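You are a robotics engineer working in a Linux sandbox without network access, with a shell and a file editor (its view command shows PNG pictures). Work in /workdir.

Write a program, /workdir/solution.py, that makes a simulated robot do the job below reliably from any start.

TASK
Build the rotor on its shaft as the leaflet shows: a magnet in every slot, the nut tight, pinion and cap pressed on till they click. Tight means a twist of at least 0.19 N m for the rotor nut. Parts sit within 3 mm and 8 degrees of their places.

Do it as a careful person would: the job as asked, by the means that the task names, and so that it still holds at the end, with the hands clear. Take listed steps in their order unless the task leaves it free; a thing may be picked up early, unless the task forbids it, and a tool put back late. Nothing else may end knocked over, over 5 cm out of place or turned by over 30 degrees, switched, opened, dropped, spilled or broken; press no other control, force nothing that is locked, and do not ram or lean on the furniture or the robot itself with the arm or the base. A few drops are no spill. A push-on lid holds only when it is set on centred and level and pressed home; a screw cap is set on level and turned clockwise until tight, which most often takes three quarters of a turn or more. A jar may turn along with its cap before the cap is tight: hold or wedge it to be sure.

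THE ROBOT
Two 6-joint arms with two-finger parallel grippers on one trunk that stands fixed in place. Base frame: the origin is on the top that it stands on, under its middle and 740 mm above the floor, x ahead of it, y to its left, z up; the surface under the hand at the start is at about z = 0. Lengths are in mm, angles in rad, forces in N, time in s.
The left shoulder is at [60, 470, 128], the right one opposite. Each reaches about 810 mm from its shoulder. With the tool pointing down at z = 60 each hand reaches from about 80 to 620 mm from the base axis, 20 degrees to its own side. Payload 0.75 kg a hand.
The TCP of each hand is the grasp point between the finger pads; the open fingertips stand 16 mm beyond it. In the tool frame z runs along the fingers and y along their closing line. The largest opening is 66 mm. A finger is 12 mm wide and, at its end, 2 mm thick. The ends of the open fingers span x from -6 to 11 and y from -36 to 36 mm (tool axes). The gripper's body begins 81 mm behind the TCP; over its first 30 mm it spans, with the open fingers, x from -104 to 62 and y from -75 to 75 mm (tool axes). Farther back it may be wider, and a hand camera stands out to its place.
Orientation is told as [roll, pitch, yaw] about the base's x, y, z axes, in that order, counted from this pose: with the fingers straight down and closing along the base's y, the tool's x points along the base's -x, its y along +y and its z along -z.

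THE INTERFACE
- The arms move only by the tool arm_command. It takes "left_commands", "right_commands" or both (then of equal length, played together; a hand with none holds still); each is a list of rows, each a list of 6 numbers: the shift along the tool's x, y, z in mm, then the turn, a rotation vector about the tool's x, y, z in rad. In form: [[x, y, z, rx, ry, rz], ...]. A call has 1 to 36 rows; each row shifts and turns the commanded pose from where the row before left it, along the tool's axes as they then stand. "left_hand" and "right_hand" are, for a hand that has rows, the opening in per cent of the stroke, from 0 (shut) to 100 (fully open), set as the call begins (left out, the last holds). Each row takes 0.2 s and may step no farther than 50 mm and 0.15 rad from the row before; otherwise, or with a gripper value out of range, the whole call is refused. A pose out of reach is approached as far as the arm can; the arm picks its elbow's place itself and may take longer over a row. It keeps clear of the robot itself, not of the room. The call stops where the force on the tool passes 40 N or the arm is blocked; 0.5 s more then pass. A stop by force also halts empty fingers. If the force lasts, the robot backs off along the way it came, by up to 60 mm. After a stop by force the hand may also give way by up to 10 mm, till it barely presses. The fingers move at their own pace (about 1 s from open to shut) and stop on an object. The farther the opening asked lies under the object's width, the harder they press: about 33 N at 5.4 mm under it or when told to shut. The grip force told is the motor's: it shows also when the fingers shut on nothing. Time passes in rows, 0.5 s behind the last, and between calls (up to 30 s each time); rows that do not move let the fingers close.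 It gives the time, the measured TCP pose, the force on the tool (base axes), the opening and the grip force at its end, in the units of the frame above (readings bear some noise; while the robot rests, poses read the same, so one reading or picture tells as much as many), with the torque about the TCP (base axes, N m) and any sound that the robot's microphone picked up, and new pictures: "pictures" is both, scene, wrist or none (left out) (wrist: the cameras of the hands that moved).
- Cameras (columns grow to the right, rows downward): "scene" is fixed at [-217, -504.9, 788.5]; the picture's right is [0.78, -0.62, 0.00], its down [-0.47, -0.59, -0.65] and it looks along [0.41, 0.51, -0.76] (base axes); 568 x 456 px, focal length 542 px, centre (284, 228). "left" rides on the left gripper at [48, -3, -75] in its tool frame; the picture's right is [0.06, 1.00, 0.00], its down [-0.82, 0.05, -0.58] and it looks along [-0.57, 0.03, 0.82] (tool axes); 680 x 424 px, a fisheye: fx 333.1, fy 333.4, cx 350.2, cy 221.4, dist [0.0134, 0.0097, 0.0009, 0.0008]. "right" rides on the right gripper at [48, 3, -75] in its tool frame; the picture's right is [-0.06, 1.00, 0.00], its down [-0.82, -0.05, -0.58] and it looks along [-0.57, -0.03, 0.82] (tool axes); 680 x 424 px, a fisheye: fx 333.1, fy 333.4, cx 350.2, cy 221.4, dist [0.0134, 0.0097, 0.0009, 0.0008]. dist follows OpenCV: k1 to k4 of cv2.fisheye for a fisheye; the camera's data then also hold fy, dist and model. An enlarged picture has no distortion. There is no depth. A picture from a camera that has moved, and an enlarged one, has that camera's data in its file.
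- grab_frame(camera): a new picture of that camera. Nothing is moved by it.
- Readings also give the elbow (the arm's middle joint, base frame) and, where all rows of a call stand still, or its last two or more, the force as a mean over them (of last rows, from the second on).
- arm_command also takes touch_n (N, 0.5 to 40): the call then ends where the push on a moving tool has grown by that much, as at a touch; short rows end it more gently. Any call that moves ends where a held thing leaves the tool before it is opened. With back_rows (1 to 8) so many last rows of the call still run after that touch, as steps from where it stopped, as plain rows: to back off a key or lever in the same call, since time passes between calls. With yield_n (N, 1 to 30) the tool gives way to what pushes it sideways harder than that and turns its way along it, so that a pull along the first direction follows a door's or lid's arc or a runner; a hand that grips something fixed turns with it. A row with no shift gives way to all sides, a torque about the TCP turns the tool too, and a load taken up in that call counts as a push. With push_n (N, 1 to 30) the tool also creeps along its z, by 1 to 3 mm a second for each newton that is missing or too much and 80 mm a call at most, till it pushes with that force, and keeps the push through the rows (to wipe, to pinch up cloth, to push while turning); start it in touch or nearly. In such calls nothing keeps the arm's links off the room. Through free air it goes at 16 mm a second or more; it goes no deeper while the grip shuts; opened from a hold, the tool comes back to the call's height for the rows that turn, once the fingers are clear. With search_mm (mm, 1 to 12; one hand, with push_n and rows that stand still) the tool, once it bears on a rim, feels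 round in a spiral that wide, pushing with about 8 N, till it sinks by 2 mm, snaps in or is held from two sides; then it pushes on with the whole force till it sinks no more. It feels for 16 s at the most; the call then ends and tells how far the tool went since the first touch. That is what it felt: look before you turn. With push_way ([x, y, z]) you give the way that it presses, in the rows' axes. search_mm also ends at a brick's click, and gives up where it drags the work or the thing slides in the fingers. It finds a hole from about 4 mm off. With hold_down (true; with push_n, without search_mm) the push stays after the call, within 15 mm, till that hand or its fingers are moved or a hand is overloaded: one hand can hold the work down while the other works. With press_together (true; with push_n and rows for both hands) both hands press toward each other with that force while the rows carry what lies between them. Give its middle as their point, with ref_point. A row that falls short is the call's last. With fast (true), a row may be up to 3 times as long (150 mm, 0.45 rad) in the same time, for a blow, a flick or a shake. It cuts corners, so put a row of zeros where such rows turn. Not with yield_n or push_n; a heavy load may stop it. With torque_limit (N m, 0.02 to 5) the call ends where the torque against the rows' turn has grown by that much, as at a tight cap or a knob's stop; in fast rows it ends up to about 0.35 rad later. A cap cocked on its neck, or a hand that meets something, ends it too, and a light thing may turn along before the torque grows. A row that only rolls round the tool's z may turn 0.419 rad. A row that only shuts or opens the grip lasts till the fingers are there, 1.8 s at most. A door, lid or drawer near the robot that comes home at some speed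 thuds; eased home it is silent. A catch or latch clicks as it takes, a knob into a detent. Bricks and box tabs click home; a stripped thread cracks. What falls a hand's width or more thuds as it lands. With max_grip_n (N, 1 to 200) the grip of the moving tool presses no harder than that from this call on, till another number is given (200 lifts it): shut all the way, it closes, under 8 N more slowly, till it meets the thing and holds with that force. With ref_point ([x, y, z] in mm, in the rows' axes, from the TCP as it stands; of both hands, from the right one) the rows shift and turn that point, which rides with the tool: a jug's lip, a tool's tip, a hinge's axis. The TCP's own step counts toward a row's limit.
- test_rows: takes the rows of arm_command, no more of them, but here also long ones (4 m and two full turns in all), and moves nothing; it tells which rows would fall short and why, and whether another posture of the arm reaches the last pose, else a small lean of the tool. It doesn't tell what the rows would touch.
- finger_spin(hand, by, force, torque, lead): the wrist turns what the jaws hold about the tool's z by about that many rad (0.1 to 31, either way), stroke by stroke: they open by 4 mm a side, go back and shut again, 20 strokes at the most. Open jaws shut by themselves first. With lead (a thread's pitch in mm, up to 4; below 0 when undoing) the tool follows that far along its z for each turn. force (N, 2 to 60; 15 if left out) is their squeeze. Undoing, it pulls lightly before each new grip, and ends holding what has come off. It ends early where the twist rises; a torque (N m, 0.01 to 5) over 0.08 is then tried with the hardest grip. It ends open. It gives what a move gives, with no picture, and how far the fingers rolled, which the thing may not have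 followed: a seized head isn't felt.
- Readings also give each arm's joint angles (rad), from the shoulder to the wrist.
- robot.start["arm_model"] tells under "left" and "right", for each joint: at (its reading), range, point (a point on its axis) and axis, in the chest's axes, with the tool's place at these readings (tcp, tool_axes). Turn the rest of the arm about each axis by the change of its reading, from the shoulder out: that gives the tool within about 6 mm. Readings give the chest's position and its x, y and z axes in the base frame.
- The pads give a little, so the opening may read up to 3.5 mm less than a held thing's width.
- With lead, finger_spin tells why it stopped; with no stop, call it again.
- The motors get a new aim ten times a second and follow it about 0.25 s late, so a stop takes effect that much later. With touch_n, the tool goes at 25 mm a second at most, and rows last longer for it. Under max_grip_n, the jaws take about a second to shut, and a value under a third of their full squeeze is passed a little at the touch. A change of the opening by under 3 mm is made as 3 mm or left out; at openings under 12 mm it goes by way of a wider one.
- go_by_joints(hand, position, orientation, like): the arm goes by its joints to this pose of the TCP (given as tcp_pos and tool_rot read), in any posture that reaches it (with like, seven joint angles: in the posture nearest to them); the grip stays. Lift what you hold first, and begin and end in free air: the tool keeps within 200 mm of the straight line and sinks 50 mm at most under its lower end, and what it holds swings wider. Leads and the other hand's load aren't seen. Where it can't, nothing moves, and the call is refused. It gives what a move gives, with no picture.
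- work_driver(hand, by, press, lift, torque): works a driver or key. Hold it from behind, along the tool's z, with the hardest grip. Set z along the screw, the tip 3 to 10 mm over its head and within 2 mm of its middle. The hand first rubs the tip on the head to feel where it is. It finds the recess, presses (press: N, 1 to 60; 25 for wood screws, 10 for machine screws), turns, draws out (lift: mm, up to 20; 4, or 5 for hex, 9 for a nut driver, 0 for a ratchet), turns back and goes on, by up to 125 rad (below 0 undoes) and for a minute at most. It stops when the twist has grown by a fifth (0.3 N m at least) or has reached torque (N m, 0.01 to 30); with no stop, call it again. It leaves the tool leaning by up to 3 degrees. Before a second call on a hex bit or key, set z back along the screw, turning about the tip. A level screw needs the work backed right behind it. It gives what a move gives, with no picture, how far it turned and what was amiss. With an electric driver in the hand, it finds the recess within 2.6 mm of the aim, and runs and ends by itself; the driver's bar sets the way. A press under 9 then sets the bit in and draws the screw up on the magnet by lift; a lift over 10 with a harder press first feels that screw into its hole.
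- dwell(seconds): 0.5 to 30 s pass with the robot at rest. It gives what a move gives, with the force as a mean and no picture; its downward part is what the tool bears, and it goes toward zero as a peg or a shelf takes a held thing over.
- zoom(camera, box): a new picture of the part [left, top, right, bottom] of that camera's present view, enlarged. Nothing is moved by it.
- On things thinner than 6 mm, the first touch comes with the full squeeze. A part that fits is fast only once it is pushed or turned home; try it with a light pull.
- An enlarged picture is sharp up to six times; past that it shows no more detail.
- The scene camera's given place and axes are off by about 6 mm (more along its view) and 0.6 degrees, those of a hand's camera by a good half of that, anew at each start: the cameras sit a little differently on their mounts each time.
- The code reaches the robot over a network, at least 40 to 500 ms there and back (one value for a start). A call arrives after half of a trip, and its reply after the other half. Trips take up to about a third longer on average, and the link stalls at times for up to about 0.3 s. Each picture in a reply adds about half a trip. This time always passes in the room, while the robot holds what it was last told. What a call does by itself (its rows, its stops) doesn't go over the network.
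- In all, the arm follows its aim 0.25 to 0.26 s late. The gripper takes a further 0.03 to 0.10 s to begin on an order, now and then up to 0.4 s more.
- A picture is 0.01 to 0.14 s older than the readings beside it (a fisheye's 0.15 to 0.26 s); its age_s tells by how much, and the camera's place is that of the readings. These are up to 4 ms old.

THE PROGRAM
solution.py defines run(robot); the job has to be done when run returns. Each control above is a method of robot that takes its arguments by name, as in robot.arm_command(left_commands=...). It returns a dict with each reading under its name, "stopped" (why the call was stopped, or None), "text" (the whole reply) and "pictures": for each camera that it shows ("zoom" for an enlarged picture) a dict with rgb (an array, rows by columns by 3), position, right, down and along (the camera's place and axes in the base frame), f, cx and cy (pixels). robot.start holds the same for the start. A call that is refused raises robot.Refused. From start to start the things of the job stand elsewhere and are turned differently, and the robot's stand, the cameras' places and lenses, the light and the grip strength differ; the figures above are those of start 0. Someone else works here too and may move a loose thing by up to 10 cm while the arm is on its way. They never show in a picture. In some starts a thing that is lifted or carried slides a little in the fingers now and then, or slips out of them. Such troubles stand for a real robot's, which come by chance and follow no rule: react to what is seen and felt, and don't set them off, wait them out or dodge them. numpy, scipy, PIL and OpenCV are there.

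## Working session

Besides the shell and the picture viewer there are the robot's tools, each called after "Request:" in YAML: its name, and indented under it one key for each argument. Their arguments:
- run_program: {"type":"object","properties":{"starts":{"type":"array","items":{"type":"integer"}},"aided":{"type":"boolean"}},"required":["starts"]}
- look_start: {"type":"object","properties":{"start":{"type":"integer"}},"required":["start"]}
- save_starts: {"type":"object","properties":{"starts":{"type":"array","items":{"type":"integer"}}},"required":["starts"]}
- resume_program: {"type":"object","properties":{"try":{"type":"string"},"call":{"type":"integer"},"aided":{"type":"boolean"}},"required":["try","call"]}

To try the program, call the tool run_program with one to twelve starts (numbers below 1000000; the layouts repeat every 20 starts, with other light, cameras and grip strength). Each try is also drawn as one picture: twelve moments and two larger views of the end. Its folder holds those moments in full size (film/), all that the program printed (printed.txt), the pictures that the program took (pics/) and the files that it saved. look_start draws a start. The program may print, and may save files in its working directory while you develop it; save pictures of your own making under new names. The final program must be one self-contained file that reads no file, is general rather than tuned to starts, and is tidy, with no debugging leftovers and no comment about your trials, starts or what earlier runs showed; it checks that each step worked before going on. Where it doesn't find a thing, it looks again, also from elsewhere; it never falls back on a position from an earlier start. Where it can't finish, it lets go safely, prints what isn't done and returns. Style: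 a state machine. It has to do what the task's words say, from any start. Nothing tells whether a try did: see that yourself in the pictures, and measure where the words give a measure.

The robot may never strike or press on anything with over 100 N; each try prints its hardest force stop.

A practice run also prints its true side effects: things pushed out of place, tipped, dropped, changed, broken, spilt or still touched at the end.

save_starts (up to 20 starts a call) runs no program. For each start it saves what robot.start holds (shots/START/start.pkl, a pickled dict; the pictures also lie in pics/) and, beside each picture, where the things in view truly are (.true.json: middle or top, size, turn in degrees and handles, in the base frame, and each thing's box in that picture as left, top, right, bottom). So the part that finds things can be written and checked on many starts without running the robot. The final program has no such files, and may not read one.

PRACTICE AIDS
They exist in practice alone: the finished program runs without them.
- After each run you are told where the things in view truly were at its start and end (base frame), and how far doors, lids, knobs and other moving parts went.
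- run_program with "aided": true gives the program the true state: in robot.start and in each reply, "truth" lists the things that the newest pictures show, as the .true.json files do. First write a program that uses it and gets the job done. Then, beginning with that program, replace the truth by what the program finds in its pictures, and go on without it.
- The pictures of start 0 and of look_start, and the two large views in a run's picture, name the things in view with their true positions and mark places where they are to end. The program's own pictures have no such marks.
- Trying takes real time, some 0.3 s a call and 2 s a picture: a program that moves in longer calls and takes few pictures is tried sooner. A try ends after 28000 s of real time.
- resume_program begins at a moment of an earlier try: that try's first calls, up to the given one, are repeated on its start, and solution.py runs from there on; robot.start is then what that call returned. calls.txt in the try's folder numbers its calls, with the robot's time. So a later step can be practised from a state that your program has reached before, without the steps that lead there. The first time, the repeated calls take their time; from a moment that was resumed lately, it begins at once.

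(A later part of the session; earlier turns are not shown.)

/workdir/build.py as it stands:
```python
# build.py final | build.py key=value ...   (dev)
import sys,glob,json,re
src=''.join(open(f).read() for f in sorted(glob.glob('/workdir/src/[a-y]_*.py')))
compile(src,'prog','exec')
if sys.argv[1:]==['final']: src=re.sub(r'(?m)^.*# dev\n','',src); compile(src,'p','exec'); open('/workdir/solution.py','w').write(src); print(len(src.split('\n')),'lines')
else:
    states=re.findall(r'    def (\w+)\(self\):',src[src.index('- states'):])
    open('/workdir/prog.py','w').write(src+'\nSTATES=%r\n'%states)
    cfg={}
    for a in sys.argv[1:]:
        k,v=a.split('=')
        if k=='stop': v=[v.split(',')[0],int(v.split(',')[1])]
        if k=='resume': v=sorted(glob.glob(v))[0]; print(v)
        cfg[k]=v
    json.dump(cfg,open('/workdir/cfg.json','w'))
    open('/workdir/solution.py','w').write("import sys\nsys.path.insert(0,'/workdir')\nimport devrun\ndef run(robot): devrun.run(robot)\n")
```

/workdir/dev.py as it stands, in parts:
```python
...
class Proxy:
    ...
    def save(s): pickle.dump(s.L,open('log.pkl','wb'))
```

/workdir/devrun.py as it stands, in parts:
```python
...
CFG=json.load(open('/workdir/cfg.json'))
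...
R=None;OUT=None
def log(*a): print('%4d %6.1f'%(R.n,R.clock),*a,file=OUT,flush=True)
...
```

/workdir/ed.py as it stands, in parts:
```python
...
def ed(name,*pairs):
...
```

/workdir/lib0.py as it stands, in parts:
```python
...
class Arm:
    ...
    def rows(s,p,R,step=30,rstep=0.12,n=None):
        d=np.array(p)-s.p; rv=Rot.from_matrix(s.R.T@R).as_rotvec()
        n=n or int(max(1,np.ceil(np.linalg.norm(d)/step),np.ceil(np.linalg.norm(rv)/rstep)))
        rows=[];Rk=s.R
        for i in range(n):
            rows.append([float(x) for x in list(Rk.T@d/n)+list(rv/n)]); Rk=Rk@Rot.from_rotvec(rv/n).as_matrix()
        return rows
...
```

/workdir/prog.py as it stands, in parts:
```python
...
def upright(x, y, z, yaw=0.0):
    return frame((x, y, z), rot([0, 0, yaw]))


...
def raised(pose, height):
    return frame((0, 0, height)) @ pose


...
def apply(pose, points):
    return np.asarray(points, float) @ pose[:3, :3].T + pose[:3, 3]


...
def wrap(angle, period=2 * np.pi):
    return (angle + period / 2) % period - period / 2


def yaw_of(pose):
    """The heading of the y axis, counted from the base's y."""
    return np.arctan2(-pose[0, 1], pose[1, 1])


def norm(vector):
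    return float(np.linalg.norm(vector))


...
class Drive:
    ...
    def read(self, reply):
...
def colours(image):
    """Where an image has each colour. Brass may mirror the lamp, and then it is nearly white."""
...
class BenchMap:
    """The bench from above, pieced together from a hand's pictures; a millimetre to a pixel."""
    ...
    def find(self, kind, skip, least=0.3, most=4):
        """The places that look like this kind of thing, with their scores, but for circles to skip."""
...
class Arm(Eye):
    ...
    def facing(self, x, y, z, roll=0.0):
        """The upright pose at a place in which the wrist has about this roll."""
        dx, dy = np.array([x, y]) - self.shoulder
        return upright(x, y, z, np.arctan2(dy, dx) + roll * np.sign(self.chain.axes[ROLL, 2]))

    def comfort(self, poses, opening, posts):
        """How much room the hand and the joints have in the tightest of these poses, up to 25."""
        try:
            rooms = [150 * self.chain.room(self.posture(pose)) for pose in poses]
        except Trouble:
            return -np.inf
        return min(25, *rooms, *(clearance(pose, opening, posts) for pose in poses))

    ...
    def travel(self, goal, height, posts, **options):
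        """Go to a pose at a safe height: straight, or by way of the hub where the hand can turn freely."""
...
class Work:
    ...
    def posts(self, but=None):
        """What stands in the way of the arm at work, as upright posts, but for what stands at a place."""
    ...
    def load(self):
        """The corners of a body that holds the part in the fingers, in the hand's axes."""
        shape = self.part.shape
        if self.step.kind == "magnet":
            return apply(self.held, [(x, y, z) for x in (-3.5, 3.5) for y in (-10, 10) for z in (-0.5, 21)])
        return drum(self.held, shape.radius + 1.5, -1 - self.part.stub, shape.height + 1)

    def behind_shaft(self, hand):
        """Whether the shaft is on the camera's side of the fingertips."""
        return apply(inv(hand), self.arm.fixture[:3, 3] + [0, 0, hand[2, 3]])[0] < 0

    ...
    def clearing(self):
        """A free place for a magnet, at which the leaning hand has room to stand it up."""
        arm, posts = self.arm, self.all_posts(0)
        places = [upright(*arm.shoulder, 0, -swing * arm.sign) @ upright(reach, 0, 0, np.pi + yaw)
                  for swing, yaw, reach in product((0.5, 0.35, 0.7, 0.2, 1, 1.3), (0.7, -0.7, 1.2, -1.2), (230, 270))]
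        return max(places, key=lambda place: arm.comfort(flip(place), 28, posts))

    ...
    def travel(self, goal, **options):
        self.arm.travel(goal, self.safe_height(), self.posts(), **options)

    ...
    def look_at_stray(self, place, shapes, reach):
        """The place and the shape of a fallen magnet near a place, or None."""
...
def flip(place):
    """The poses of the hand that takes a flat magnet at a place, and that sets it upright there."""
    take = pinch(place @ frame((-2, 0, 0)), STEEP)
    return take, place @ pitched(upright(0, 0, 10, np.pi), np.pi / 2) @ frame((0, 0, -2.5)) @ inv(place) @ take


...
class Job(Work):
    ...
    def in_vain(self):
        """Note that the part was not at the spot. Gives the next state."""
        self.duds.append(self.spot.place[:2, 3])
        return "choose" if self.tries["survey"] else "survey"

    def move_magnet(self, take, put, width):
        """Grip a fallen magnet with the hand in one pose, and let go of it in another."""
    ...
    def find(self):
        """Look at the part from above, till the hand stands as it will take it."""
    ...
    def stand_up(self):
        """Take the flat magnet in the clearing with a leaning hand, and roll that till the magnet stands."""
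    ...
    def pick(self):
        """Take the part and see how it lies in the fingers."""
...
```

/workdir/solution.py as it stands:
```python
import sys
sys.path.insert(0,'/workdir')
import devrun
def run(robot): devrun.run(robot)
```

```bash
cd /workdir && cat devrun.py; cat show.py rec.py; ls runs | tail -8
```

```text
# dev-only harness: logs, overlays, checkpoints
import sys,os,pickle,json,time,glob,traceback,io,re
import numpy as np,cv2
import prog as P
np.set_printoptions(suppress=True, precision=2, linewidth=200)
CFG=json.load(open('/workdir/cfg.json'))
class Proxy:
    def __init__(s,robot): s._r=robot; s.start=robot.start; s.Refused=robot.Refused; s.n=0; s.L=[]; s.clock=0
    def __getattr__(s,name):
        if name.startswith('_'): raise AttributeError(name)
        f=getattr(s._r,name)
        def g(**k):
            try: r=f(**k)
            except s.Refused as e: log('REFUSED',name,str(e)[:300]); raise
            s.n+=1; s.clock=r.get('clock',s.clock)
            s.L.append((s.n,name,k,{a:b for a,b in r.items() if a!='pictures'}))
            extra=[l for l in r['text'].split('\n') if not re.match(r'(clock|left_|right_|chest |stops so far|(left|right) joints allow)',l) and l.strip()]
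            if name not in('zoom','grab_frame') and (extra or r['stopped']): log('  TEXT',name,r['stopped'],' | '.join(extra)[:500])
            return r
        return g
R=None;OUT=None
def log(*a): print('%4d %6.1f'%(R.n,R.clock),*a,file=OUT,flush=True)
def overlay(pic,shape,pose,text):
    im=pic.rgb.copy(); im[pic.clear==0]=(im[pic.clear==0]*0.8+[30,0,0]).astype(np.uint8)
    e=shape.shown(shape.edges,P.inv(pose)[:3,3])
    for u in pic.project(P.apply(pose,e[:,:3])):
        if np.abs(u).max()<3000: cv2.circle(im,tuple(np.round(u*16).astype(int).tolist()),26,(255,0,255),-1,cv2.LINE_AA,4)
    cv2.putText(im,text,(5,28),0,0.85,(0,0,0),5); cv2.putText(im,text,(5,28),0,0.85,(255,255,255),2)
    return im
class Pk(pickle.Pickler):
    def persistent_id(s,o): return 'robot' if o is R else 'big' if isinstance(o,np.ndarray) and o.size>1e5 else None
class Up(pickle.Unpickler):
    def persistent_load(s,i): return R if i=='robot' else np.zeros((424,680,3),np.uint8)
def patch():
    os.makedirs('m',exist_ok=True); os.makedirs('ck',exist_ok=True)
    m0=P.Eye.measure; F0=P.Fit; last=[]; cnt=[0]
    def Fit(*a): f=F0(*a); last.append(f); return f
    P.Fit=Fit
    def measure(s,pic,shape,base,place,own,*a,**k):
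        h0=s.hand(); fx=s.fixture.copy(); state={x:np.copy(getattr(s,x)) for x in('offsets','mount','fixture','doubt')}
        last.clear(); r=m0(s,pic,shape,base,place,own,*a,**k); f=max(last,key=lambda f:f.quality-0.005*f.surprise); cnt[0]+=1
        sur=f.surprise; d=P.between(P.inv(fx)@h0,P.inv(s.fixture)@s.hand())
        name='%04d_%03d'%(R.n,cnt[0])
        log('  see',name[5:],s.side[0],base,'r%g'%shape.radius,'q%.2f v%.2f s%.0f'%(f.quality,f.seen,sur),'FAIL' if r is None else 'hand%s own%s'%(np.r_[d[:3],d[3:]*1e3].round(1),np.r_[(r-place)[:3,3],P.rotvec(r[:3,:3]@place[:3,:3].T)*1e3].round(1)))
        cv2.imwrite('m/%s.jpg'%name,overlay(pic,shape,f.pose,'%s q%.2f s%.0f'%(name,f.quality,sur))[...,::-1])
        d={x:y for x,y in pic.__dict__.items() if x not in('smooth','rgb','clear')}
        pickle.dump(dict(pic=d,png=cv2.imencode('.png',pic.rgb)[1],clear=cv2.imencode('.png',pic.clear)[1],state=state,side=s.side,shape=shape,base=base,place=place,own=own,a=a,k=k,r=r,pose=f.pose,width=s.width,chain=s.chain),open('m/%s.pkl'%name,'wb'))
        return r
    P.Eye.measure=measure
    f0=P.Drive.follow
    def follow(s,path,*a,**k):
        j=s.joints; r=f0(s,path,*a,**k); e=s.joints-path[-1]
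        if CFG.get('moves'): log('   mv',s.side[0],len(path),'way',np.sign(np.round(path[-1]-(path[-2] if len(path)>1 else j),4)).astype(int),'miss',(e*1e3).round().astype(int),(s.chain.motion(s.joints)[1]@e)[:3].round(1),'' if r else 'SHORT')
        R.L.append((R.n,'follow',dict(side=s.side,start=j,path=path,end=s.joints,sag=s.more_sag.copy(),play=s.more_play.copy(),weight=s.weight,free=k.get('free',True)),{}))
        return r
    P.Drive.follow=follow
    B0=P.BenchMap.__init__
    def binit(s,*a,**k): B0(s,*a,**k); cv2.imwrite('m/map%04d.jpg'%R.n,np.clip(s.image,0,255).astype(np.uint8)[...,::-1])
    P.BenchMap.__init__=binit
    T0=P.Trouble.__init__
    def tinit(s,*a):
        T0(s,*a)
        if 'out of reach' not in str(a): log('TROUBLE',*a)
    P.Trouble.__init__=tinit
    for name in P.STATES:
        def wrap(name,f):
            def g(s):
                Pk(open('ck/%04d_%s_%d.pkl'%(R.n,name,s.done),'wb')).dump((name,s))
                if CFG.get('stop') and [name,s.done]==CFG['stop']: log('stop'); return None
                log(name.upper(),s.done,P.STEPS[s.done].kind if s.done<len(P.STEPS) else '')
                try: return f(s)
                finally:
                    for x in('miss','sunk','short','check','note'):
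                        if x in s.__dict__: v=s.__dict__.pop(x); log('  =',x,np.round(v,3) if isinstance(v,(float,np.ndarray)) else v)
            return g
        setattr(P.Job,name,wrap(name,getattr(P.Job,name)))
def run(robot):
    global R,OUT
    R=Proxy(robot); OUT=open('out.txt','w'); patch()
    try:
        if CFG.get('resume'):
            f=CFG['resume']; R.n=int(os.path.basename(f)[:4]); state,job=Up(open('/workdir/'+f,'rb')).load()
            for o in (job,*job.arms.values()):
                for k,v in eval(open('/workdir/defaults.txt').read()).items(): o.__dict__.setdefault(k,v)
            if CFG.get('exec'): exec(open('/workdir/'+CFG['exec']).read(),dict(P.__dict__,job=job,log=log,R=R))
            else: job.run(CFG.get('state') or state)
        else: P.Job(R).run()
    except Exception as e:
        log(traceback.format_exc()[-1200:]); print('crash',repr(e)[:100])
    finally: pickle.dump(R.L,open('log.pkl','wb'))
# show.py RUNGLOB cols size n n n ... -> /tmp/a.png (measure overlays by number)
import sys,glob,cv2,numpy as np
from off0 import save
ims=[]
for run in sorted(glob.glob('/workdir/runs/'+sys.argv[1]+'*')):
  for n in sys.argv[4:]:
    for f in sorted(glob.glob(run+'/m/'+('map*' if n=='map' else '*_%03d'%int(n))+'.jpg')):
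        im=cv2.imread(f)[...,::-1]; s=int(sys.argv[3]); ims.append(cv2.resize(im,(s,s*im.shape[0]//im.shape[1]),interpolation=cv2.INTER_AREA))
save(ims,'/tmp/a.png',int(sys.argv[2]))
# offline: saved measurements
import sys,pickle,glob,time; sys.path.insert(0,'/workdir')
import subprocess
from prog import *
import prog
from off0 import save
from devrun import overlay
np.set_printoptions(suppress=True, precision=2, linewidth=200)
def rec(f):
    d=pickle.load(open(f,'rb')); p=Picture.__new__(Picture); p.__dict__.update(d['pic']); p.rgb=cv2.imdecode(d['png'],1); p.clear=cv2.imdecode(d['clear'],0)
    p.smooth=cv2.GaussianBlur(p.rgb.astype(np.float32),(0,0),0.9); d['p']=p; d['f']=f
    e=Eye.__new__(Eye); e.chain=d['chain']; e.side=d['side']; e.joints=p.joints; e.width=d['width']; e.__dict__.update({k:v.copy() for k,v in d['state'].items()}); d['e']=e
    return d
def recs(run,*ns,base=None,radius=None,height=None):
    for f in sorted(glob.glob('/workdir/runs/%s*/m/*.pkl'%run)):
        if ns and int(f[-7:-4]) not in ns: continue
        if base or radius or height:
            d=pickle.load(open(f,'rb'))
            if (base and d['base']!=base) or (radius and d['shape'].radius!=radius) or (height and d['shape'].height!=height): continue
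        yield rec(f)
def bundle(items,build,params,slacks=(1.0,0.5,0.3),prior=None):
    """items: dicts with p,pose; build(params,item)->(list of edge arrays, posts)"""
    from scipy.optimize import least_squares
    names=list(params); x=np.array([params[k] for k in names],float); poses=[d['pose'] for d in items]
    for slack in slacks:
        obs=[]
        for d,T in zip(items,poses):
            G,posts=build(dict(zip(names,x)),d); E=np.vstack(G); gid=np.concatenate([[i]*len(g) for i,g in enumerate(G)])
            sh=Shape(1,1,0,[E],posts=posts); E2=sh.shown(np.c_[E,np.arange(len(E))],inv(T)[:3,3]); idx=E2[:,8].astype(int); p=d['p']
            px=p.project(apply(T,E2[:,:3])); al=p.project(apply(T,E2[:,:3]+.1*E2[:,3:6]))-px; n=al[:,::-1]*[1,-1]/np.linalg.norm(al,axis=1,keepdims=True)
            sc=p.focal[0]/apply(T,E2[:,:3])[:,2]; reach=np.maximum(slack*sc,1.5)
            use=p.sees(px[:,None]+(reach+2)[:,None,None]*n[:,None]*np.array([[-1],[1]])).all(1)
            off,found=edge_offsets(p,px[use],n[use],E2[use,6],reach[use])
            obs.append((idx[use][found],(px[use]+off[:,None]*n[use])[found],n[use][found],sc[use][found],gid[idx[use]],found))
        def res(v,split=False):
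            R=[]
            for i,(d,T,(idx,px,n,sc,_,_)) in enumerate(zip(items,poses,obs)):
                E=np.vstack(build(dict(zip(names,v[:len(x)])),d)[0]); w=v[len(x)+6*i:len(x)+6*i+6]
                R.append(((px-d['p'].project(apply(T@nudge(w),E[idx,:3])))*n).sum(1)/sc)
            if split: return R
            if prior: R+=[between(d['pose'],T@nudge(v[len(x)+6*i:len(x)+6*i+6]))/prior*0.1 for i,(d,T) in enumerate(zip(items,poses))]
            return np.concatenate(R+[(v[:len(x)]-x)*0.01])
        v0=np.r_[x,np.zeros(6*len(items))]; N=[len(o[0]) for o in obs]; S=np.zeros((len(res(v0)),len(v0)),bool); S[:,:len(x)]=1; a=0
        for i,n in enumerate(N): S[a:a+n,len(x)+6*i:len(x)+6*i+6]=1; a+=n
        if prior:
            for i in range(len(N)): S[a:a+6,len(x)+6*i:len(x)+6*i+6]=1; a+=6
        from scipy.optimize._numdiff import approx_derivative,group_columns
        g=group_columns(S); v=v0
        for it in range(5):
            r=res(v); J=approx_derivative(res,v,method='2-point',abs_step=1e-5,sparsity=(S,g)).toarray(); w=1/(1+(r/(0.25*slack))**2); w[sum(N):]=1
            H=(J.T*w)@J; v=v-np.linalg.solve(H,J.T@(w*r))
        R=res(v,True); x=v[:len(x)]; poses=[T@nudge(v[len(x)+6*i:len(x)+6*i+6]) for i,T in enumerate(poses)]
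    sd=np.sqrt(np.diag(np.linalg.inv(H)))[:len(x)]*0.08
    print(' '.join('%s=%.2f(%.2f)'%t for t in zip(names,x,sd)))
    gid=np.concatenate([o[4] for o in obs]); fo=np.concatenate([o[5] for o in obs]); R=np.concatenate(R)
    print(' | '.join('g%d n%d f%.2f ok%.2f'%(g,(gid==g).sum(),fo[gid==g].mean(),(np.abs(R[gid[fo]==g])<.12).sum()/(gid==g).sum()) for g in np.unique(gid)))
    return dict(zip(names,x)),poses
_F=prog.Fit; FITS=[]
def _Fit(*a): f=_F(*a); FITS.append(f); return f
prog.Fit=_Fit
def redo(d,shape=None,own=None,*a,place=None,**k):
    FITS.clear(); e=d['e']; e.__dict__.update({k:v.copy() for k,v in d['state'].items()}); h=e.hand()
    r=e.measure(d['p'],shape or d['shape'],d['base'],d['place'] if place is None else place,d['own'] if own is None else own,*(a or d['a']),**(k or d['k']))
    f=max(FITS,key=lambda f:f.quality-0.005*f.surprise); f.move=between(h,e.hand()); f.result=r; return f
039_start80
039_start81
039_start82
039_start93
040_start76
041_start76
042_start76
043_start76
```

```bash
cd /workdir && ls runs/043_start76/m/map* && cat > /tmp/t.py <<'E'
from rec import *
fs=sorted(glob.glob('runs/043_start76/m/map*.jpg'))
ims=[]
for f in fs[:1]+fs[-3:-1]:
    im=cv2.imread(f)[...,::-1].astype(np.float32)
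    b=BenchMap.__new__(BenchMap); b.image=im; b.seen=im.sum(2)>12; b.colours=colours(im)
    o=im.astype(np.uint8).copy()
    for p,s in b.find('magnet',[((60,-470),120),((0,0),60)],0.5,14):
        c=(int(p[0]+60),int(p[1]+430)); cv2.circle(o,c,16,(255,0,255),1); cv2.putText(o,'%.2f'%s,(c[0]+12,c[1]),0,0.4,(255,255,0),1)
    ims.append(o[:620])
save(ims,'/tmp/a.png',3)
E
python3 - < /tmp/t.py
```

```text
runs/043_start76/m/map0208.jpg
runs/043_start76/m/map0254.jpg
runs/043_start76/m/map0307.jpg
runs/043_start76/m/map0359.jpg
runs/043_start76/m/map0420.jpg
runs/043_start76/m/map0488.jpg
runs/043_start76/m/map0552.jpg
runs/043_start76/m/map0592.jpg
runs/043_start76/m/map0642.jpg
runs/043_start76/m/map0669.jpg
runs/043_start76/m/map0702.jpg
runs/043_start76/m/map0720.jpg
runs/043_start76/m/map0767.jpg
runs/043_start76/m/map0816.jpg
runs/043_start76/m/map0834.jpg
runs/043_start76/m/map0846.jpg
```

View /tmp/a.png

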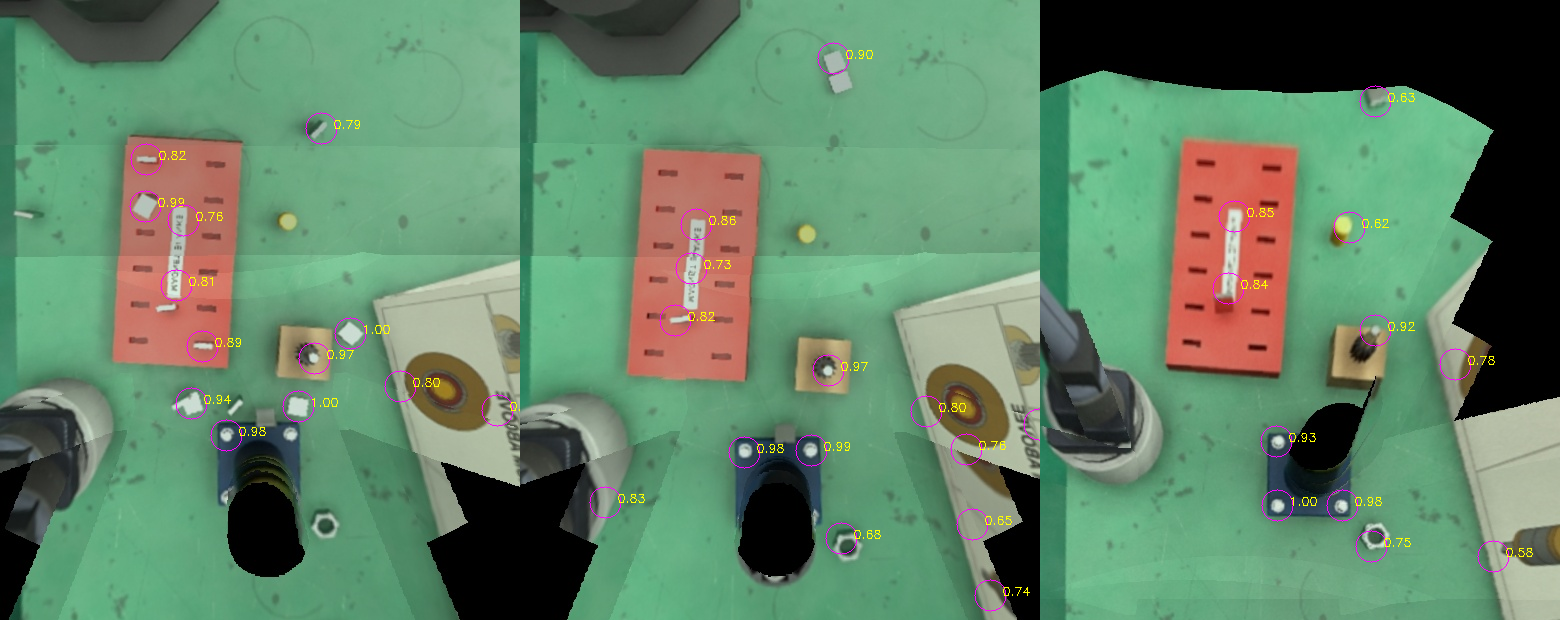

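```bash
cd /workdir && cat > /tmp/t.py <<'E'
from rec import *
fs=sorted(glob.glob('runs/043_start76/m/map*.jpg'))
ims=[]
for f in fs[:2]+fs[3:4]+fs[-3:]:
    im=cv2.imread(f)[...,::-1].astype(np.float32)
    b=BenchMap.__new__(BenchMap); b.image=im; b.seen=im.sum(2)>12; b.colours=colours(im)
    o=im.astype(np.uint8).copy()
    r,g,bl=im.transpose(2,0,1)
    m=(b.colours['pale']&b.colours['grey']&b.seen).astype(np.uint8)
    m=cv2.morphologyEx(m,cv2.MORPH_OPEN,np.ones((2,2)))
    m=cv2.morphologyEx(m,cv2.MORPH_CLOSE,np.ones((3,3)))
    o[m>0]=(o[m>0]*0.5+[0,0,127]).astype(np.uint8)
    for c in cv2.findContours(m,cv2.RETR_EXTERNAL,cv2.CHAIN_APPROX_SIMPLE)[0]:
        p,size,_=cv2.minAreaRect(c)
        if 13<max(size)<34:
            c=(int(p[0]),int(p[1])); cv2.circle(o,c,16,(255,0,255),1); cv2.putText(o,'%.0fx%.0f'%(max(size),min(size)),(c[0]+14,c[1]),0,0.4,(255,255,0),1)
    ims.append(o[40:560])
save(ims,'/tmp/a.png',3)
E
python3 - < /tmp/t.py
```

```text
(no output)
```

View /tmp/a.png

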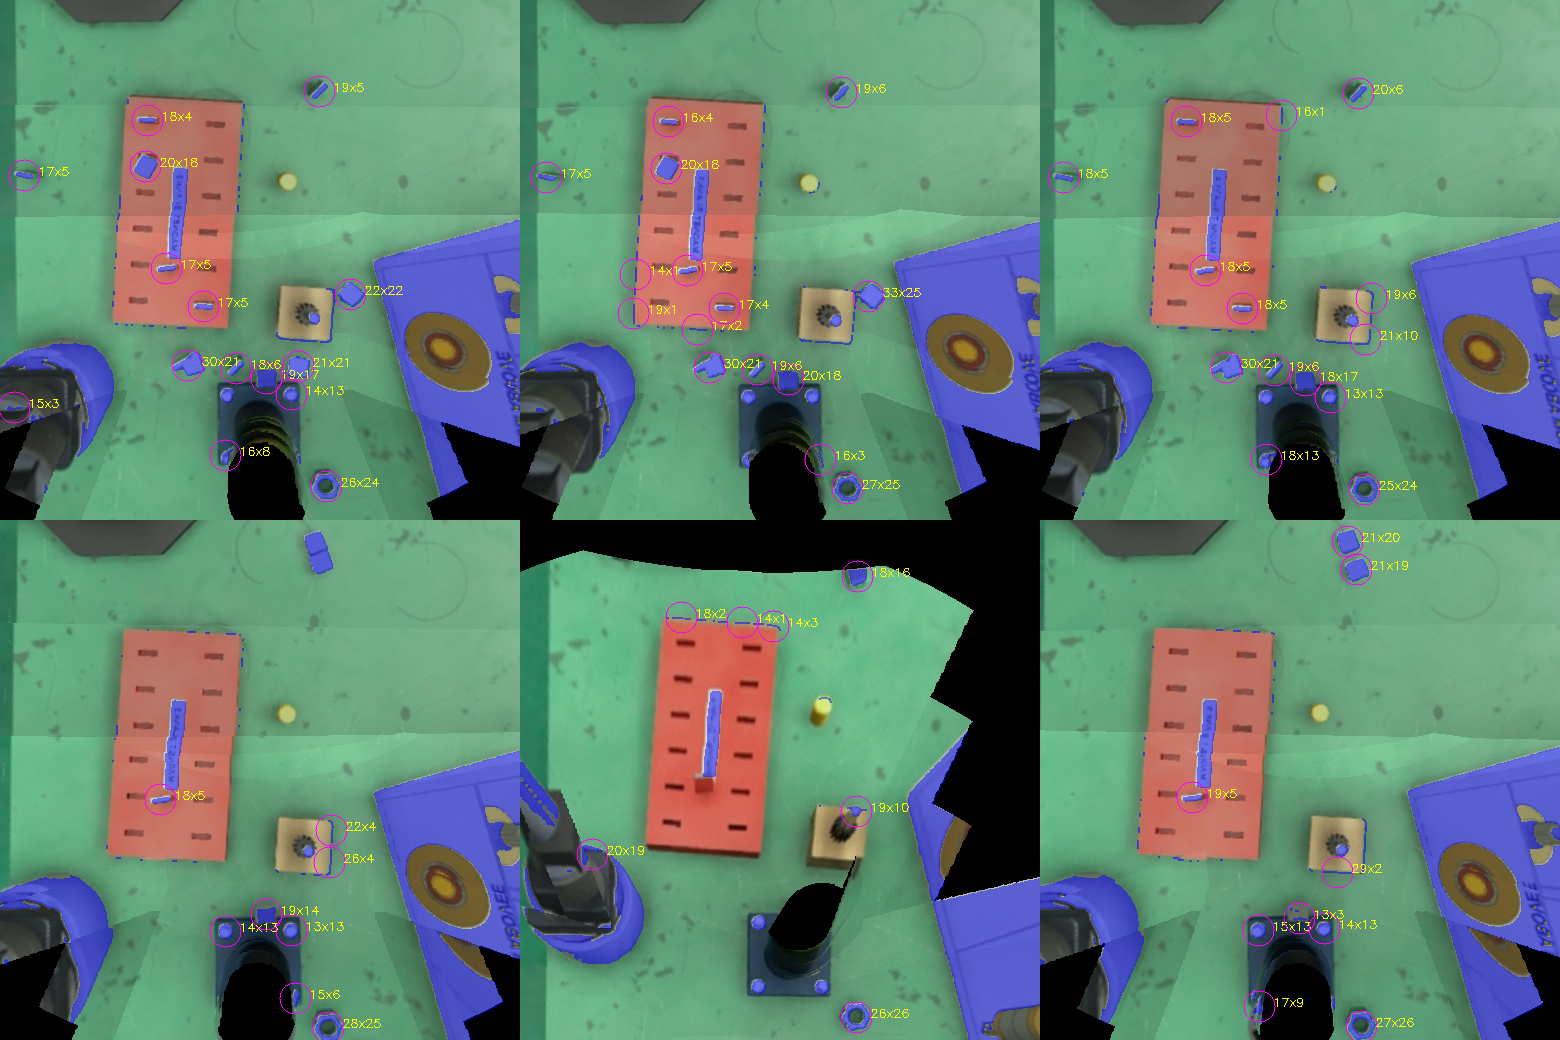

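```bash
cd /workdir && cat ed.py; tail -22 runs/043_start76/out.txt | cut -c1-260; python3 - <<'E'
import pickle,numpy as np
L=pickle.load(open('runs/043_start76/log.pkl','rb'))
for n,name,k,r in L:
    if n in (806,807,847,848,849,850,851,852,853) and 'right_tcp_pos' in r: print(n,name,r['right_tcp_pos'],r['right_tool_rot'],r['left_tcp_pos'],np.round(r['right_joint angles'],2))
E
```

```text
# tiny edit helper
def ed(name,*pairs):
    import glob
    p=glob.glob('/workdir/src/%s_*.py'%name)[0]; s=open(p).read()
    for a,b in zip(pairs[::2],pairs[1::2]):
        if isinstance(a,tuple):
            i=s.index(a[0]); j=s.index(a[1],i+1) if a[1] else len(s); s=s[:i]+b+s[j:]
        else:
            assert s.count(a)==1,(s.count(a),a); s=s.replace(a,b)
    open(p,'w').write(s)
 825 1945.3 SURVEY 11 magnet
 834 1967.4 CHOOSE 11 magnet
 834 1967.4 FETCH 11 magnet
 836 1971.8   see 183 l bench r13 q0.43 v1.00 s1 FAIL
 836 1971.8   see 184 l bench r10 q0.36 v1.00 s0 FAIL
 836 1971.8 CHOOSE 11 magnet
 836 1971.8 FETCH 11 magnet
 836 1971.8 RECOVER 11 magnet
 837 1973.7 SURVEY 11 magnet
 846 1989.7 CHOOSE 11 magnet
 846 1989.7 FETCH 11 magnet
 848 1994.6   see 185 r bench r13 q0.00 v0.00 s0 FAIL
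 848 1994.6   see 186 r bench r10 q0.00 v0.00 s0 FAIL
 848 1994.6 CHOOSE 11 magnet
 848 1994.6 FETCH 11 magnet
 848 1994.6 RECOVER 11 magnet
 849 1996.6 SURVEY 11 magnet
 849 1996.6 TROUBLE no magnet is to be found
 849 1996.6 GIVE_UP 11 magnet
 851 1999.0 FINISH 11 magnet
 852 2000.9   TEXT arm_command None right hand out of reach, approached as far as the arm can: row 5 (row 5: the arm would meet the robot's body; short by 16.0 mm and 0.0 rad)
 852 2000.9 TROUBLE the right arm was stopped
806 arm_command [153.6, -163.0, 143.8] [-0.155, 0.007, 0.183] [222.3, 378.7, 281.5] [ 1.31  0.01  0.    1.86 -0.06  1.42  1.14]
807 arm_command [51.6, 12.7, 142.8] [-0.003, -0.054, -0.78] [222.3, 378.7, 281.5] [ 1.6   0.48  0.    1.17 -0.04  1.53  2.38]
847 arm_command [19.8, 80.0, 141.6] [-0.038, -0.002, 1.652] [224.4, 378.7, 285.6] [ 1.66  0.79  0.    0.64 -0.04  1.72 -0.  ]
849 go_by_joints [19.7, 80.1, 143.4] [-0.038, -0.002, 1.652] [224.4, 378.7, 285.6] [ 1.66  0.79  0.    0.63 -0.04  1.72 -0.  ]
850 go_by_joints [19.8, 79.9, 143.7] [-0.038, -0.002, 1.652] [224.4, 378.7, 285.6] [ 1.66  0.79  0.    0.63 -0.04  1.72 -0.  ]
851 arm_command [19.6, 80.1, 148.2] [-0.039, -0.005, 1.653] [224.4, 378.7, 285.6] [ 1.66  0.79  0.    0.61 -0.04  1.74 -0.  ]
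852 arm_command [37.5, 40.2, 155.5] [-0.038, -0.002, 1.643] [224.4, 378.6, 285.6] [ 1.63  0.56  0.    0.99 -0.04  1.59 -0.01]
```

```bash
cd /workdir && python3 - <<'E'
from ed import ed
ed('f','''    "magnet": [("white", 0, 2), ("shaded", 14, 18)],\n''','',
 '''    white = ~green & (np.minimum(r, b) > 140)
''','''    grey, pale = ~(green | red | warm | blue), ~green & (b > 90) & (g > 110)
''',
 ('''            "brassy": warm |''','''

class BenchMap'''),'''            "brassy": warm | ~(green | red) & (r > 150), "blue": blue, "grey": grey, "pale": pale,
            "steely": grey & pale, "dim": r < 170, "dull": r < 110}
''',
 '''    def largest(self, colour, gaps):
        """The places of the largest patch of a colour, with gaps up to this size closed."""
        mask = cv2.morphologyEx((self.colours[colour] & self.seen).astype(np.uint8), cv2.MORPH_OPEN, np.ones((5, 5)))
        mask = cv2.morphologyEx(mask, cv2.MORPH_CLOSE, np.ones((gaps, gaps)))
        count, labels, stats, _ = cv2.connectedComponentsWithStats(mask)
''','''    def mask(self, colour, specks, gaps):
        """Where the bench has a colour, without specks and gaps up to these sizes."""
        mask = (self.colours[colour] & self.seen).astype(np.uint8)
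        mask = cv2.morphologyEx(mask, cv2.MORPH_OPEN, np.ones((specks, specks)))
        return cv2.morphologyEx(mask, cv2.MORPH_CLOSE, np.ones((gaps, gaps)))

    def patches(self, colour):
        """The middle and the length of each patch of a colour."""
        outlines, _ = cv2.findContours(self.mask(colour, 3, 3), cv2.RETR_EXTERNAL, cv2.CHAIN_APPROX_SIMPLE)
        return [(np.add(middle, (XS[0], YS[0])), max(size)) for middle, size, _ in map(cv2.minAreaRect, outlines)]

    def largest(self, colour, gaps):
        """The places of the largest patch of a colour, with gaps up to this size closed."""
        count, labels, stats, _ = cv2.connectedComponentsWithStats(self.mask(colour, 5, gaps))
''')
ed('h',('''        bolts = [(apply(arm.fixture @ turn''','''        self.low_things[arm.side] ='''),
'''        for place, length in bench.patches("steely"):
            if 14 < length < 34 and all(norm(place - middle) > radius + 35 for middle, radius in skip[1:]):
                self.spots.append(Spot("magnet", arm.side, upright(*place, 8), 0.4 - abs(length - 20) / 100, None,
                                       "fetch"))
''')
ed('i','''        self.travel(max(views, key=lambda view: arm.comfort([view], 66, self.posts()) - 5 * self.behind_shaft(view)),
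                    opening=66)
''','''        view = max(views, key=lambda view: arm.comfort([view], 66, self.posts()) - 5 * self.behind_shaft(view))
        if arm.comfort([view], 66, self.posts()) < 0:
            return self.in_vain()
        self.travel(view, opening=66)
''',
'''        self.spot = Spot("magnet", arm.side, self.place, 1.0)
        return "stand_up" if shape is FLAT_MAGNET else "find"
''','''        return "stand_up"
''',
('''    def stand_up(self):''','''    def pick(self):'''),'''    def stand_up(self):
        """Look at the magnet in the clearing. If it is flat, take it with a leaning hand and roll that upright."""
        arm = self.arm
        self.travel(arm.facing(*self.place[:2, 3], LOOK_HEIGHT, arm.joints[ROLL]), opening=40)
        found = self.look_at_stray(self.place, (FLAT_MAGNET, LOOSE_MAGNET), 16)
        if found is None:
            return "survey"
        place, shape = found
        self.spot = Spot("magnet", arm.side, place, 1.0)
        if shape is LOOSE_MAGNET:
            return "find"
        self.count("flip", "the fallen %s does not stand up")
        skew = wrap(yaw_of(place) - yaw_of(self.place), np.pi)
        if abs(skew) > 0.4:
            return "fetch"
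        self.place = upright(*place[:3, 3], yaw_of(self.place) + skew)
        take, put = flip(self.place)
        self.travel(raised(take, 20), opening=30)
        self.move_magnet(take, put, 18)
        return "stand_up"

''',
'''PATIENCE = {"trouble": 12, "survey": 8, "miss"''','''PATIENCE = {"trouble": 12, "survey": 8, "flip": 6, "miss"''')
E
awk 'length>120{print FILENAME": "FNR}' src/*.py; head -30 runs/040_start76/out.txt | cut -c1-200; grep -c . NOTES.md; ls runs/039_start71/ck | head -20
```

```text
src/c_shapes.py: 100
  82    0.0 CHOOSE 2 magnet
  83  189.8 FIND 2 magnet
  86  199.2   see 001 r bench r10 q0.98 v1.00 s0 hand[-0.8  0.1 -0.8  0.3  2.   0. ] own[-0.2 -0.6  0.   0.2 -0.  -4.2]
  86  199.2 PICK 2 magnet
  90  206.1   see 002 r hand r10 q1.00 v1.00 s2 hand[ 0.  -0.  -0.  -0.1 -0.4  0. ] own[ 0.6 -0.1 -0.1  0.2 -4.1 -1.6]
  90  206.1 drop 0 0 [  88.74 -267.42   30.11]
  91  208.4 CHOOSE 2 magnet
  91  208.4 FIND 2 magnet
  93  212.6   see 003 r bench r10 q0.99 v1.00 s0 hand[-0.   0.   0.1  0.   0.7  0. ] own[-0.4 -0.8 -0.   0.2  0.  -5. ]
  93  212.6 PICK 2 magnet
  97  219.5   see 004 r hand r10 q0.95 v1.00 s2 hand[-0.  -0.  -0.  -0.  -0.2  0. ] own[ 0.6 -0.1  0.2  0.3 -2.4  3.9]
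  98  222.1 drop 1 0 [  85.88 -230.95   79.65]
  99  223.2 CHOOSE 2 magnet
  99  223.2 FIND 2 magnet
 101  226.9   see 005 r bench r10 q1.00 v1.00 s0 hand[-0.2  0.1 -0.2  0.2  1.9  0. ] own[-0.6 -0.8  0.   0.2  0.  -4.9]
 101  226.9 PICK 2 magnet
 106  235.5   see 006 r hand r10 q0.99 v1.00 s2 hand[-0.  -0.  -0.  -0.  -0.2 -0. ] own[ 0.7 -0.1  0.3  0.3 -1.7 -5.7]
 107  238.5 drop 2 0 [  85.52 -195.13  130.93]
 108  239.6   TEXT arm_command None heard: thud
 108  239.6 CHOOSE 2 magnet
 108  239.6 FIND 2 magnet
 110  242.8   see 007 r bench r10 q0.99 v1.00 s0 hand[-0.  -0.   0.1 -0.   0.1 -0. ] own[-0.7 -0.8 -0.   0.1 -0.  -3.5]
 110  242.8 PICK 2 magnet
 114  249.7   see 008 r hand r10 q0.96 v1.00 s1 hand[ 0.   0.  -0.  -0.  -0.1 -0. ] own[ 0.4  0.  -0.1 -0.  -0.5  0.9]
 115  253.2 drop 3 0.2 [ 101.11 -122.34  131.45]
 116  254.8   TEXT arm_command None heard: thud
 116  254.8 CHOOSE 2 magnet
 116  254.8 FIND 2 magnet
 118  258.0   see 009 r bench r10 q0.93 v1.00 s0 hand[-0.1 -0.   0.  -0.1  0.3 -0. ] own[-0.9 -0.5 -0.   0.1  0.  -3.6]
 118  258.0 PICK 2 magnet
41
0000_prepare_0.pkl
0041_choose_0.pkl
0041_find_0.pkl
0043_pick_0.pkl
0047_carry_0.pkl
0049_enter_0.pkl
0060_lower_0.pkl
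0063_inspect_0.pkl
0065_choose_1.pkl
0065_find_1.pkl
0067_pick_1.pkl
0073_carry_1.pkl
0075_enter_1.pkl
0081_lower_1.pkl
0084_inspect_1.pkl
0086_choose_2.pkl
0087_find_2.pkl
0090_pick_2.pkl
0094_carry_2.pkl
0096_enter_2.pkl
```

```bash
cd /workdir && cat sl.py; grep -h "leaves\|left the\|slipped\|has left\|is not in the fingers" runs/*/out.txt | cut -c1-220 | head -20; grep -l "left the\|is not in the fingers" runs/*/out.txt; ls -d runs/* | wc -l
```

```text
import glob,re,sys
for f in sorted(sum([glob.glob('/workdir/runs/%s*/out.txt'%r) for r in sys.argv[1:]],[])):
    out=[]; st=kind=''
    for l in open(f):
        w=l.split()
        if len(w)>4 and w[2].isupper() and w[3].isdigit(): st,kind=w[2][:2].lower(),w[4][:3]+w[3]
        if ' see ' in l and ' hand r' in l and 'own' in l and st!='pr':
            v=[float(x) for x in re.findall(r'-?\d+\.?\d*',l.split('own')[1])]
            if abs(v[2])>1.1 or abs(v[4])>40 or (abs(v[0])>1.5 and st!='pi'): out.append('%s/%s[%.1f,%.1f,%d]'%(kind,st,v[0],v[2],v[4]))
        if 'held thing' in l or 'not in the fingers' in l or 'has left' in l: out.append('DROP %s/%s'%(kind,st))
        if 'fingers missed' in l: out.append('MISS %s/%s'%(kind,st))
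    print(f.split('/')[-2],' '.join(out))
  51  130.0   TEXT arm_command stopped in row 17 (left hand): the held thing left the tool; the commanded pose is now the measured one heard: thud | stopped in row 17 (left hand): the held thing left the tool; the comman
  94  193.5   TEXT arm_command stopped in row 5 (left hand): the held thing left the tool; the commanded pose is now the measured one stopped in row 5 (left hand): the held thing left the tool; the commanded pose is now 
 666 1264.1 TROUBLE the bearing is not in the fingers
 146  321.8   TEXT arm_command stopped in row 12 (left hand): the held thing left the tool; the commanded pose is now the measured one stopped in row 12 (left hand): the held thing left the tool; the commanded pose is no
 162  357.8   TEXT arm_command stopped in row 4 (right hand): the held thing left the tool; the commanded pose is now the measured one stopped in row 4 (right hand): the held thing left the tool; the commanded pose is no
 371  797.0   TEXT arm_command stopped in row 23 (left hand): the held thing left the tool; the commanded pose is now the measured one stopped in row 23 (left hand): the held thing left the tool; the commanded pose is no
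 391  929.4   TEXT arm_command stopped in row 7 (left hand): the held thing left the tool; the commanded pose is now the measured one stopped in row 7 (left hand): the held thing left the tool; the commanded pose is now 
 146  328.9   TEXT arm_command stopped in row 19 (right hand): the held thing left the tool; the commanded pose is now the measured one heard: thud | stopped in row 19 (right hand): the held thing left the tool; the comm
 658 1523.3   TEXT arm_command stopped in row 18 (right hand): the held thing left the tool; the commanded pose is now the measured one heard: thud | stopped in row 18 (right hand): the held thing left the tool; the comm
runs/016_start0/out.txt
runs/031_start32/out.txt
runs/031_start33/out.txt
runs/034_start37/out.txt
runs/038_start61/out.txt
runs/038_start66/out.txt
runs/039_start76/out.txt
runs/043_start76/out.txt
90
```

```bash
cd /workdir && python3 sl.py 03 01 02 | grep -v "start[0-9]* $" | cut -c1-200; for r in 031_start32 031_start33 034_start37 038_start61 038_start66; do echo $r; grep -B3 -A14 "held thing left" runs/$r/out.txt | grep -v " see " | cut -c1-110 | head -12; done
```

```text
016_start0 DROP rin0/ca
017_start4 mag2/pi[1.0,1.3,-25]
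018_start22 mag2/ca[-1.2,0.7,41]
019_start21 mag3/ca[0.4,-0.2,209] mag3/ca[-5.1,6.4,78]
026_start21 pin17/en[-2.5,-2.4,45]
030_start21 bea18/lo[-0.2,1.3,36]
031_start31 cor1/ca[-0.0,-4.1,2] mag2/lo[3.2,-2.8,-79] mag4/lo[2.4,-4.2,-50] mag5/lo[-1.5,-0.2,79] mag6/lo[4.0,-3.2,-108] mag7/lo[3.0,-2.2,-84] mag10/lo[-0.2,2.4,-90] mag12/lo[-7.3,0.6,193] mag13/lo[-
031_start32 DROP rin0/ca mag3/lo[-7.5,0.8,194] mag14/lo[-0.7,-0.6,47] bea18/ca[0.8,7.7,56] DROP bea18/lo
031_start33 rin0/ca[0.2,-3.3,-20] DROP rin0/re mag2/lo[-7.5,-1.5,202] mag3/lo[2.7,-1.9,-79] mag4/lo[2.1,-1.8,-56] mag5/lo[2.3,-1.8,-63] mag6/lo[1.5,-1.1,-43] mag9/lo[0.8,-1.4,-3] mag10/lo[-2.8,-5.1,41
034_start34 mag11/en[-2.6,2.5,60] mag11/en[3.4,-2.3,-104] mag13/en[-1.7,1.4,44] mag13/en[-3.2,2.8,84]
034_start35 cor8/ca[-0.1,-4.4,2] MISS nut16/pi nut16/ca[-0.2,-1.5,14]
034_start36 mag3/en[-4.0,3.3,98] mag3/en[3.8,-2.8,-103]
034_start37 cor1/ca[-0.1,-3.1,4] DROP mag5/in mag9/en[-2.4,1.2,99] mag9/en[1.4,-0.4,-59]
034_start39 mag5/pi[0.9,-1.3,1] mag12/pi[1.0,-1.2,1]
036_start50 mag10/en[-0.2,-2.3,2] bea18/ca[-0.4,-1.2,1]
036_start53 mag2/pi[0.0,1.2,-1]
036_start56 MISS rin15/pi
038_start61 mag3/pi[0.1,-2.3,7] mag13/ca[0.1,-1.9,0] DROP rin15/ca
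038_start62 mag5/ca[-0.0,-2.2,0] nut16/ca[0.3,-4.1,4] cap19/ca[-0.8,-2.0,-3]
038_start63 mag13/ca[0.0,-2.6,0]
038_start64 rin0/ca[0.0,-2.1,-1] MISS cor1/pi mag9/ca[-0.1,-1.4,3] mag12/ca[0.0,-1.9,0]
038_start66 DROP nut16/pi MISS cap19/pi
038_start73 MISS nut16/sc MISS nut16/sc
039_start71 mag6/pi[-0.1,-1.2,0]
039_start72 mag6/ca[-0.0,-1.6,0] mag10/ca[-0.1,-2.0,0] mag13/ca[0.2,-2.9,0] mag13/en[-1.2,-0.3,60] mag14/ca[-0.0,-3.0,0] rin15/ca[0.3,0.2,-73]
039_start74 MISS rin0/pi mag10/ca[0.0,-2.7,0] mag11/ca[0.0,-1.6,0]
039_start76 mag3/ca[-0.1,-2.0,0] mag5/pi[-0.2,-1.4,3] DROP mag5/ca mag11/ca[-0.0,-2.3,0]
039_start78 mag11/ca[-0.0,-1.6,0]
039_start80 MISS cor1/pi mag9/pi[0.3,1.5,3]
039_start93 mag2/ca[0.3,-1.4,0] mag3/ca[-0.0,-1.2,-1] MISS rin15/pi
031_start32
  91  186.0 TROUBLE the ring does not show in the fingers
  91  186.0 RECOVER 0 ring
  93  191.6 CARRY 0 ring
  94  193.5   TEXT arm_command stopped in row 5 (left hand): the held thing left the tool; the commanded pose 
  94  193.5 TROUBLE the left arm was stopped
  94  193.5 RECOVER 0 ring
  96  196.4 INSPECT 0 ring
 106  207.0 TROUBLE the ring is not on its seat
 106  207.0 RECOVER 0 ring
 107  208.1 SURVEY 0 ring
 115  220.2 CHOOSE 0 ring
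 115  220.2 FIND 0 ring
031_start33
 144  316.3 TROUBLE the ring does not show in the fingers
 144  316.3 RECOVER 0 ring
 146  321.8   TEXT arm_command stopped in row 12 (left hand): the held thing left the tool; the commanded pose
 146  321.8 TROUBLE the left arm was stopped
 146  321.8 RECOVER 0 ring
 148  324.4 INSPECT 0 ring
 150  326.2   = check [ 0.02 -0.02  0.26  0.   -0.   -0.01]
 150  326.2 CHOOSE 1 core
 150  326.2 FIND 1 core
 152  332.9 PICK 1 core
 156  341.6 CARRY 1 core
 159  358.2 ENTER 1 core
034_start37
 156  343.2   = check [ 0.38 -0.11  3.9   0.01  0.07 -0.  ]
 156  343.2 PRESS 5 magnet
 161  355.9 INSPECT 5 magnet
 162  357.8   TEXT arm_command stopped in row 4 (right hand): the held thing left the tool; the commanded pose
 162  357.8 TROUBLE the right arm was stopped
 162  357.8 RECOVER 5 magnet
 164  359.7 INSPECT 5 magnet
 166  361.4   = check [-0.14 -0.12  0.03  0.   -0.   -0.  ]
 166  361.4 CHOOSE 6 magnet
 166  361.4 FIND 6 magnet
 169  376.1 PICK 6 magnet
 175  386.0 CARRY 6 magnet
038_start61
 364  778.9 PICK 15 ring
 370  790.8 CARRY 15 ring
 371  797.0   TEXT arm_command stopped in row 23 (left hand): the held thing left the tool; the commanded pose
 371  797.0 TROUBLE the left arm was stopped
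 371  797.0 RECOVER 15 ring
 373  800.1 SURVEY 15 ring
 381  812.4 CHOOSE 15 ring
 381  812.4 FIND 15 ring
 384  823.0 PICK 15 ring
 388  831.2 CARRY 15 ring
 391  847.0 ENTER 15 ring
038_start66
 385  913.7 FIND 16 nut
 387  919.3 PICK 16 nut
 391  929.4   TEXT arm_command stopped in row 7 (left hand): the held thing left the tool; the commanded pose 
 391  929.4 TROUBLE the left arm was stopped
 391  929.4 RECOVER 16 nut
 393  932.2 SURVEY 16 nut
 401  948.3 CHOOSE 16 nut
 401  948.3 FIND 16 nut
 403  954.4 PICK 16 nut
 407  962.7 CARRY 16 nut
 409  968.7 ENTER 16 nut
```

```bash
cd /workdir && python3 - <<'E'
s=open('devrun.py').read()
s=s.replace("""        def g(**k):
            try: r=f(**k)
""","""        def g(**k):
            if name=='arm_command' and INJ.get('now') in INJ.get('steps',{}):
                key=[x for x in k if x.endswith('_commands')][0]; side=key[:-9]; rows=k[key]
                if len(rows)>6:
                    fr=INJ['steps'].pop(INJ['now']); r=g(**{key:rows[:max(1,int(fr*len(rows)))]})
                    log('  INJECT drop',round(fr,2),r[side+'_tcp_pos'])
                    g(**{key:[[0]*6],side+'_hand':min(100,(r[side+'_width']+9)/.66)}); r=dict(g(**{key:[[0]*6],side+'_hand':0}))
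                    r['stopped']='left'; return r
            try: r=f(**k)
""")
s=s.replace("R=None;OUT=None","R=None;OUT=None;INJ={}")
s=s.replace("""                try: return f(s)
""","""                INJ['now']=s.done if name=='carry' else None
                try: return f(s)
""")
s=s.replace("""    try:
        if CFG.get('resume'):""","""    if CFG.get('drop'):
        rng=np.random.default_rng(int(np.sum(R.start['pictures']['scene']['rgb'])))
        INJ['steps']={int(rng.choice(eval(grp))):rng.uniform(0.3,1.05) for grp in CFG['drop'].split('/')}; log('inject',INJ['steps'])
    try:
        if CFG.get('resume'):""")
open('devrun.py','w').write(s)
E
sed -n 100p src/c_shapes.py | wc -c; sed -n 100p src/c_shapes.py; python3 build.py "drop=[2,3,4,5,6,7]/[9,10,11,12,13,14]/[16,18,16,18,17,19]"; cat cfg.json
```

```text
122
                [*(arc(radius, 9) for radius in (14.24, 12.89, 7.13, 5.79)), seen_from(-1, arc(14.92, 0.65))], grain=0.3)
{"drop": "[2,3,4,5,6,7]/[9,10,11,12,13,14]/[16,18,16,18,17,19]"}
```

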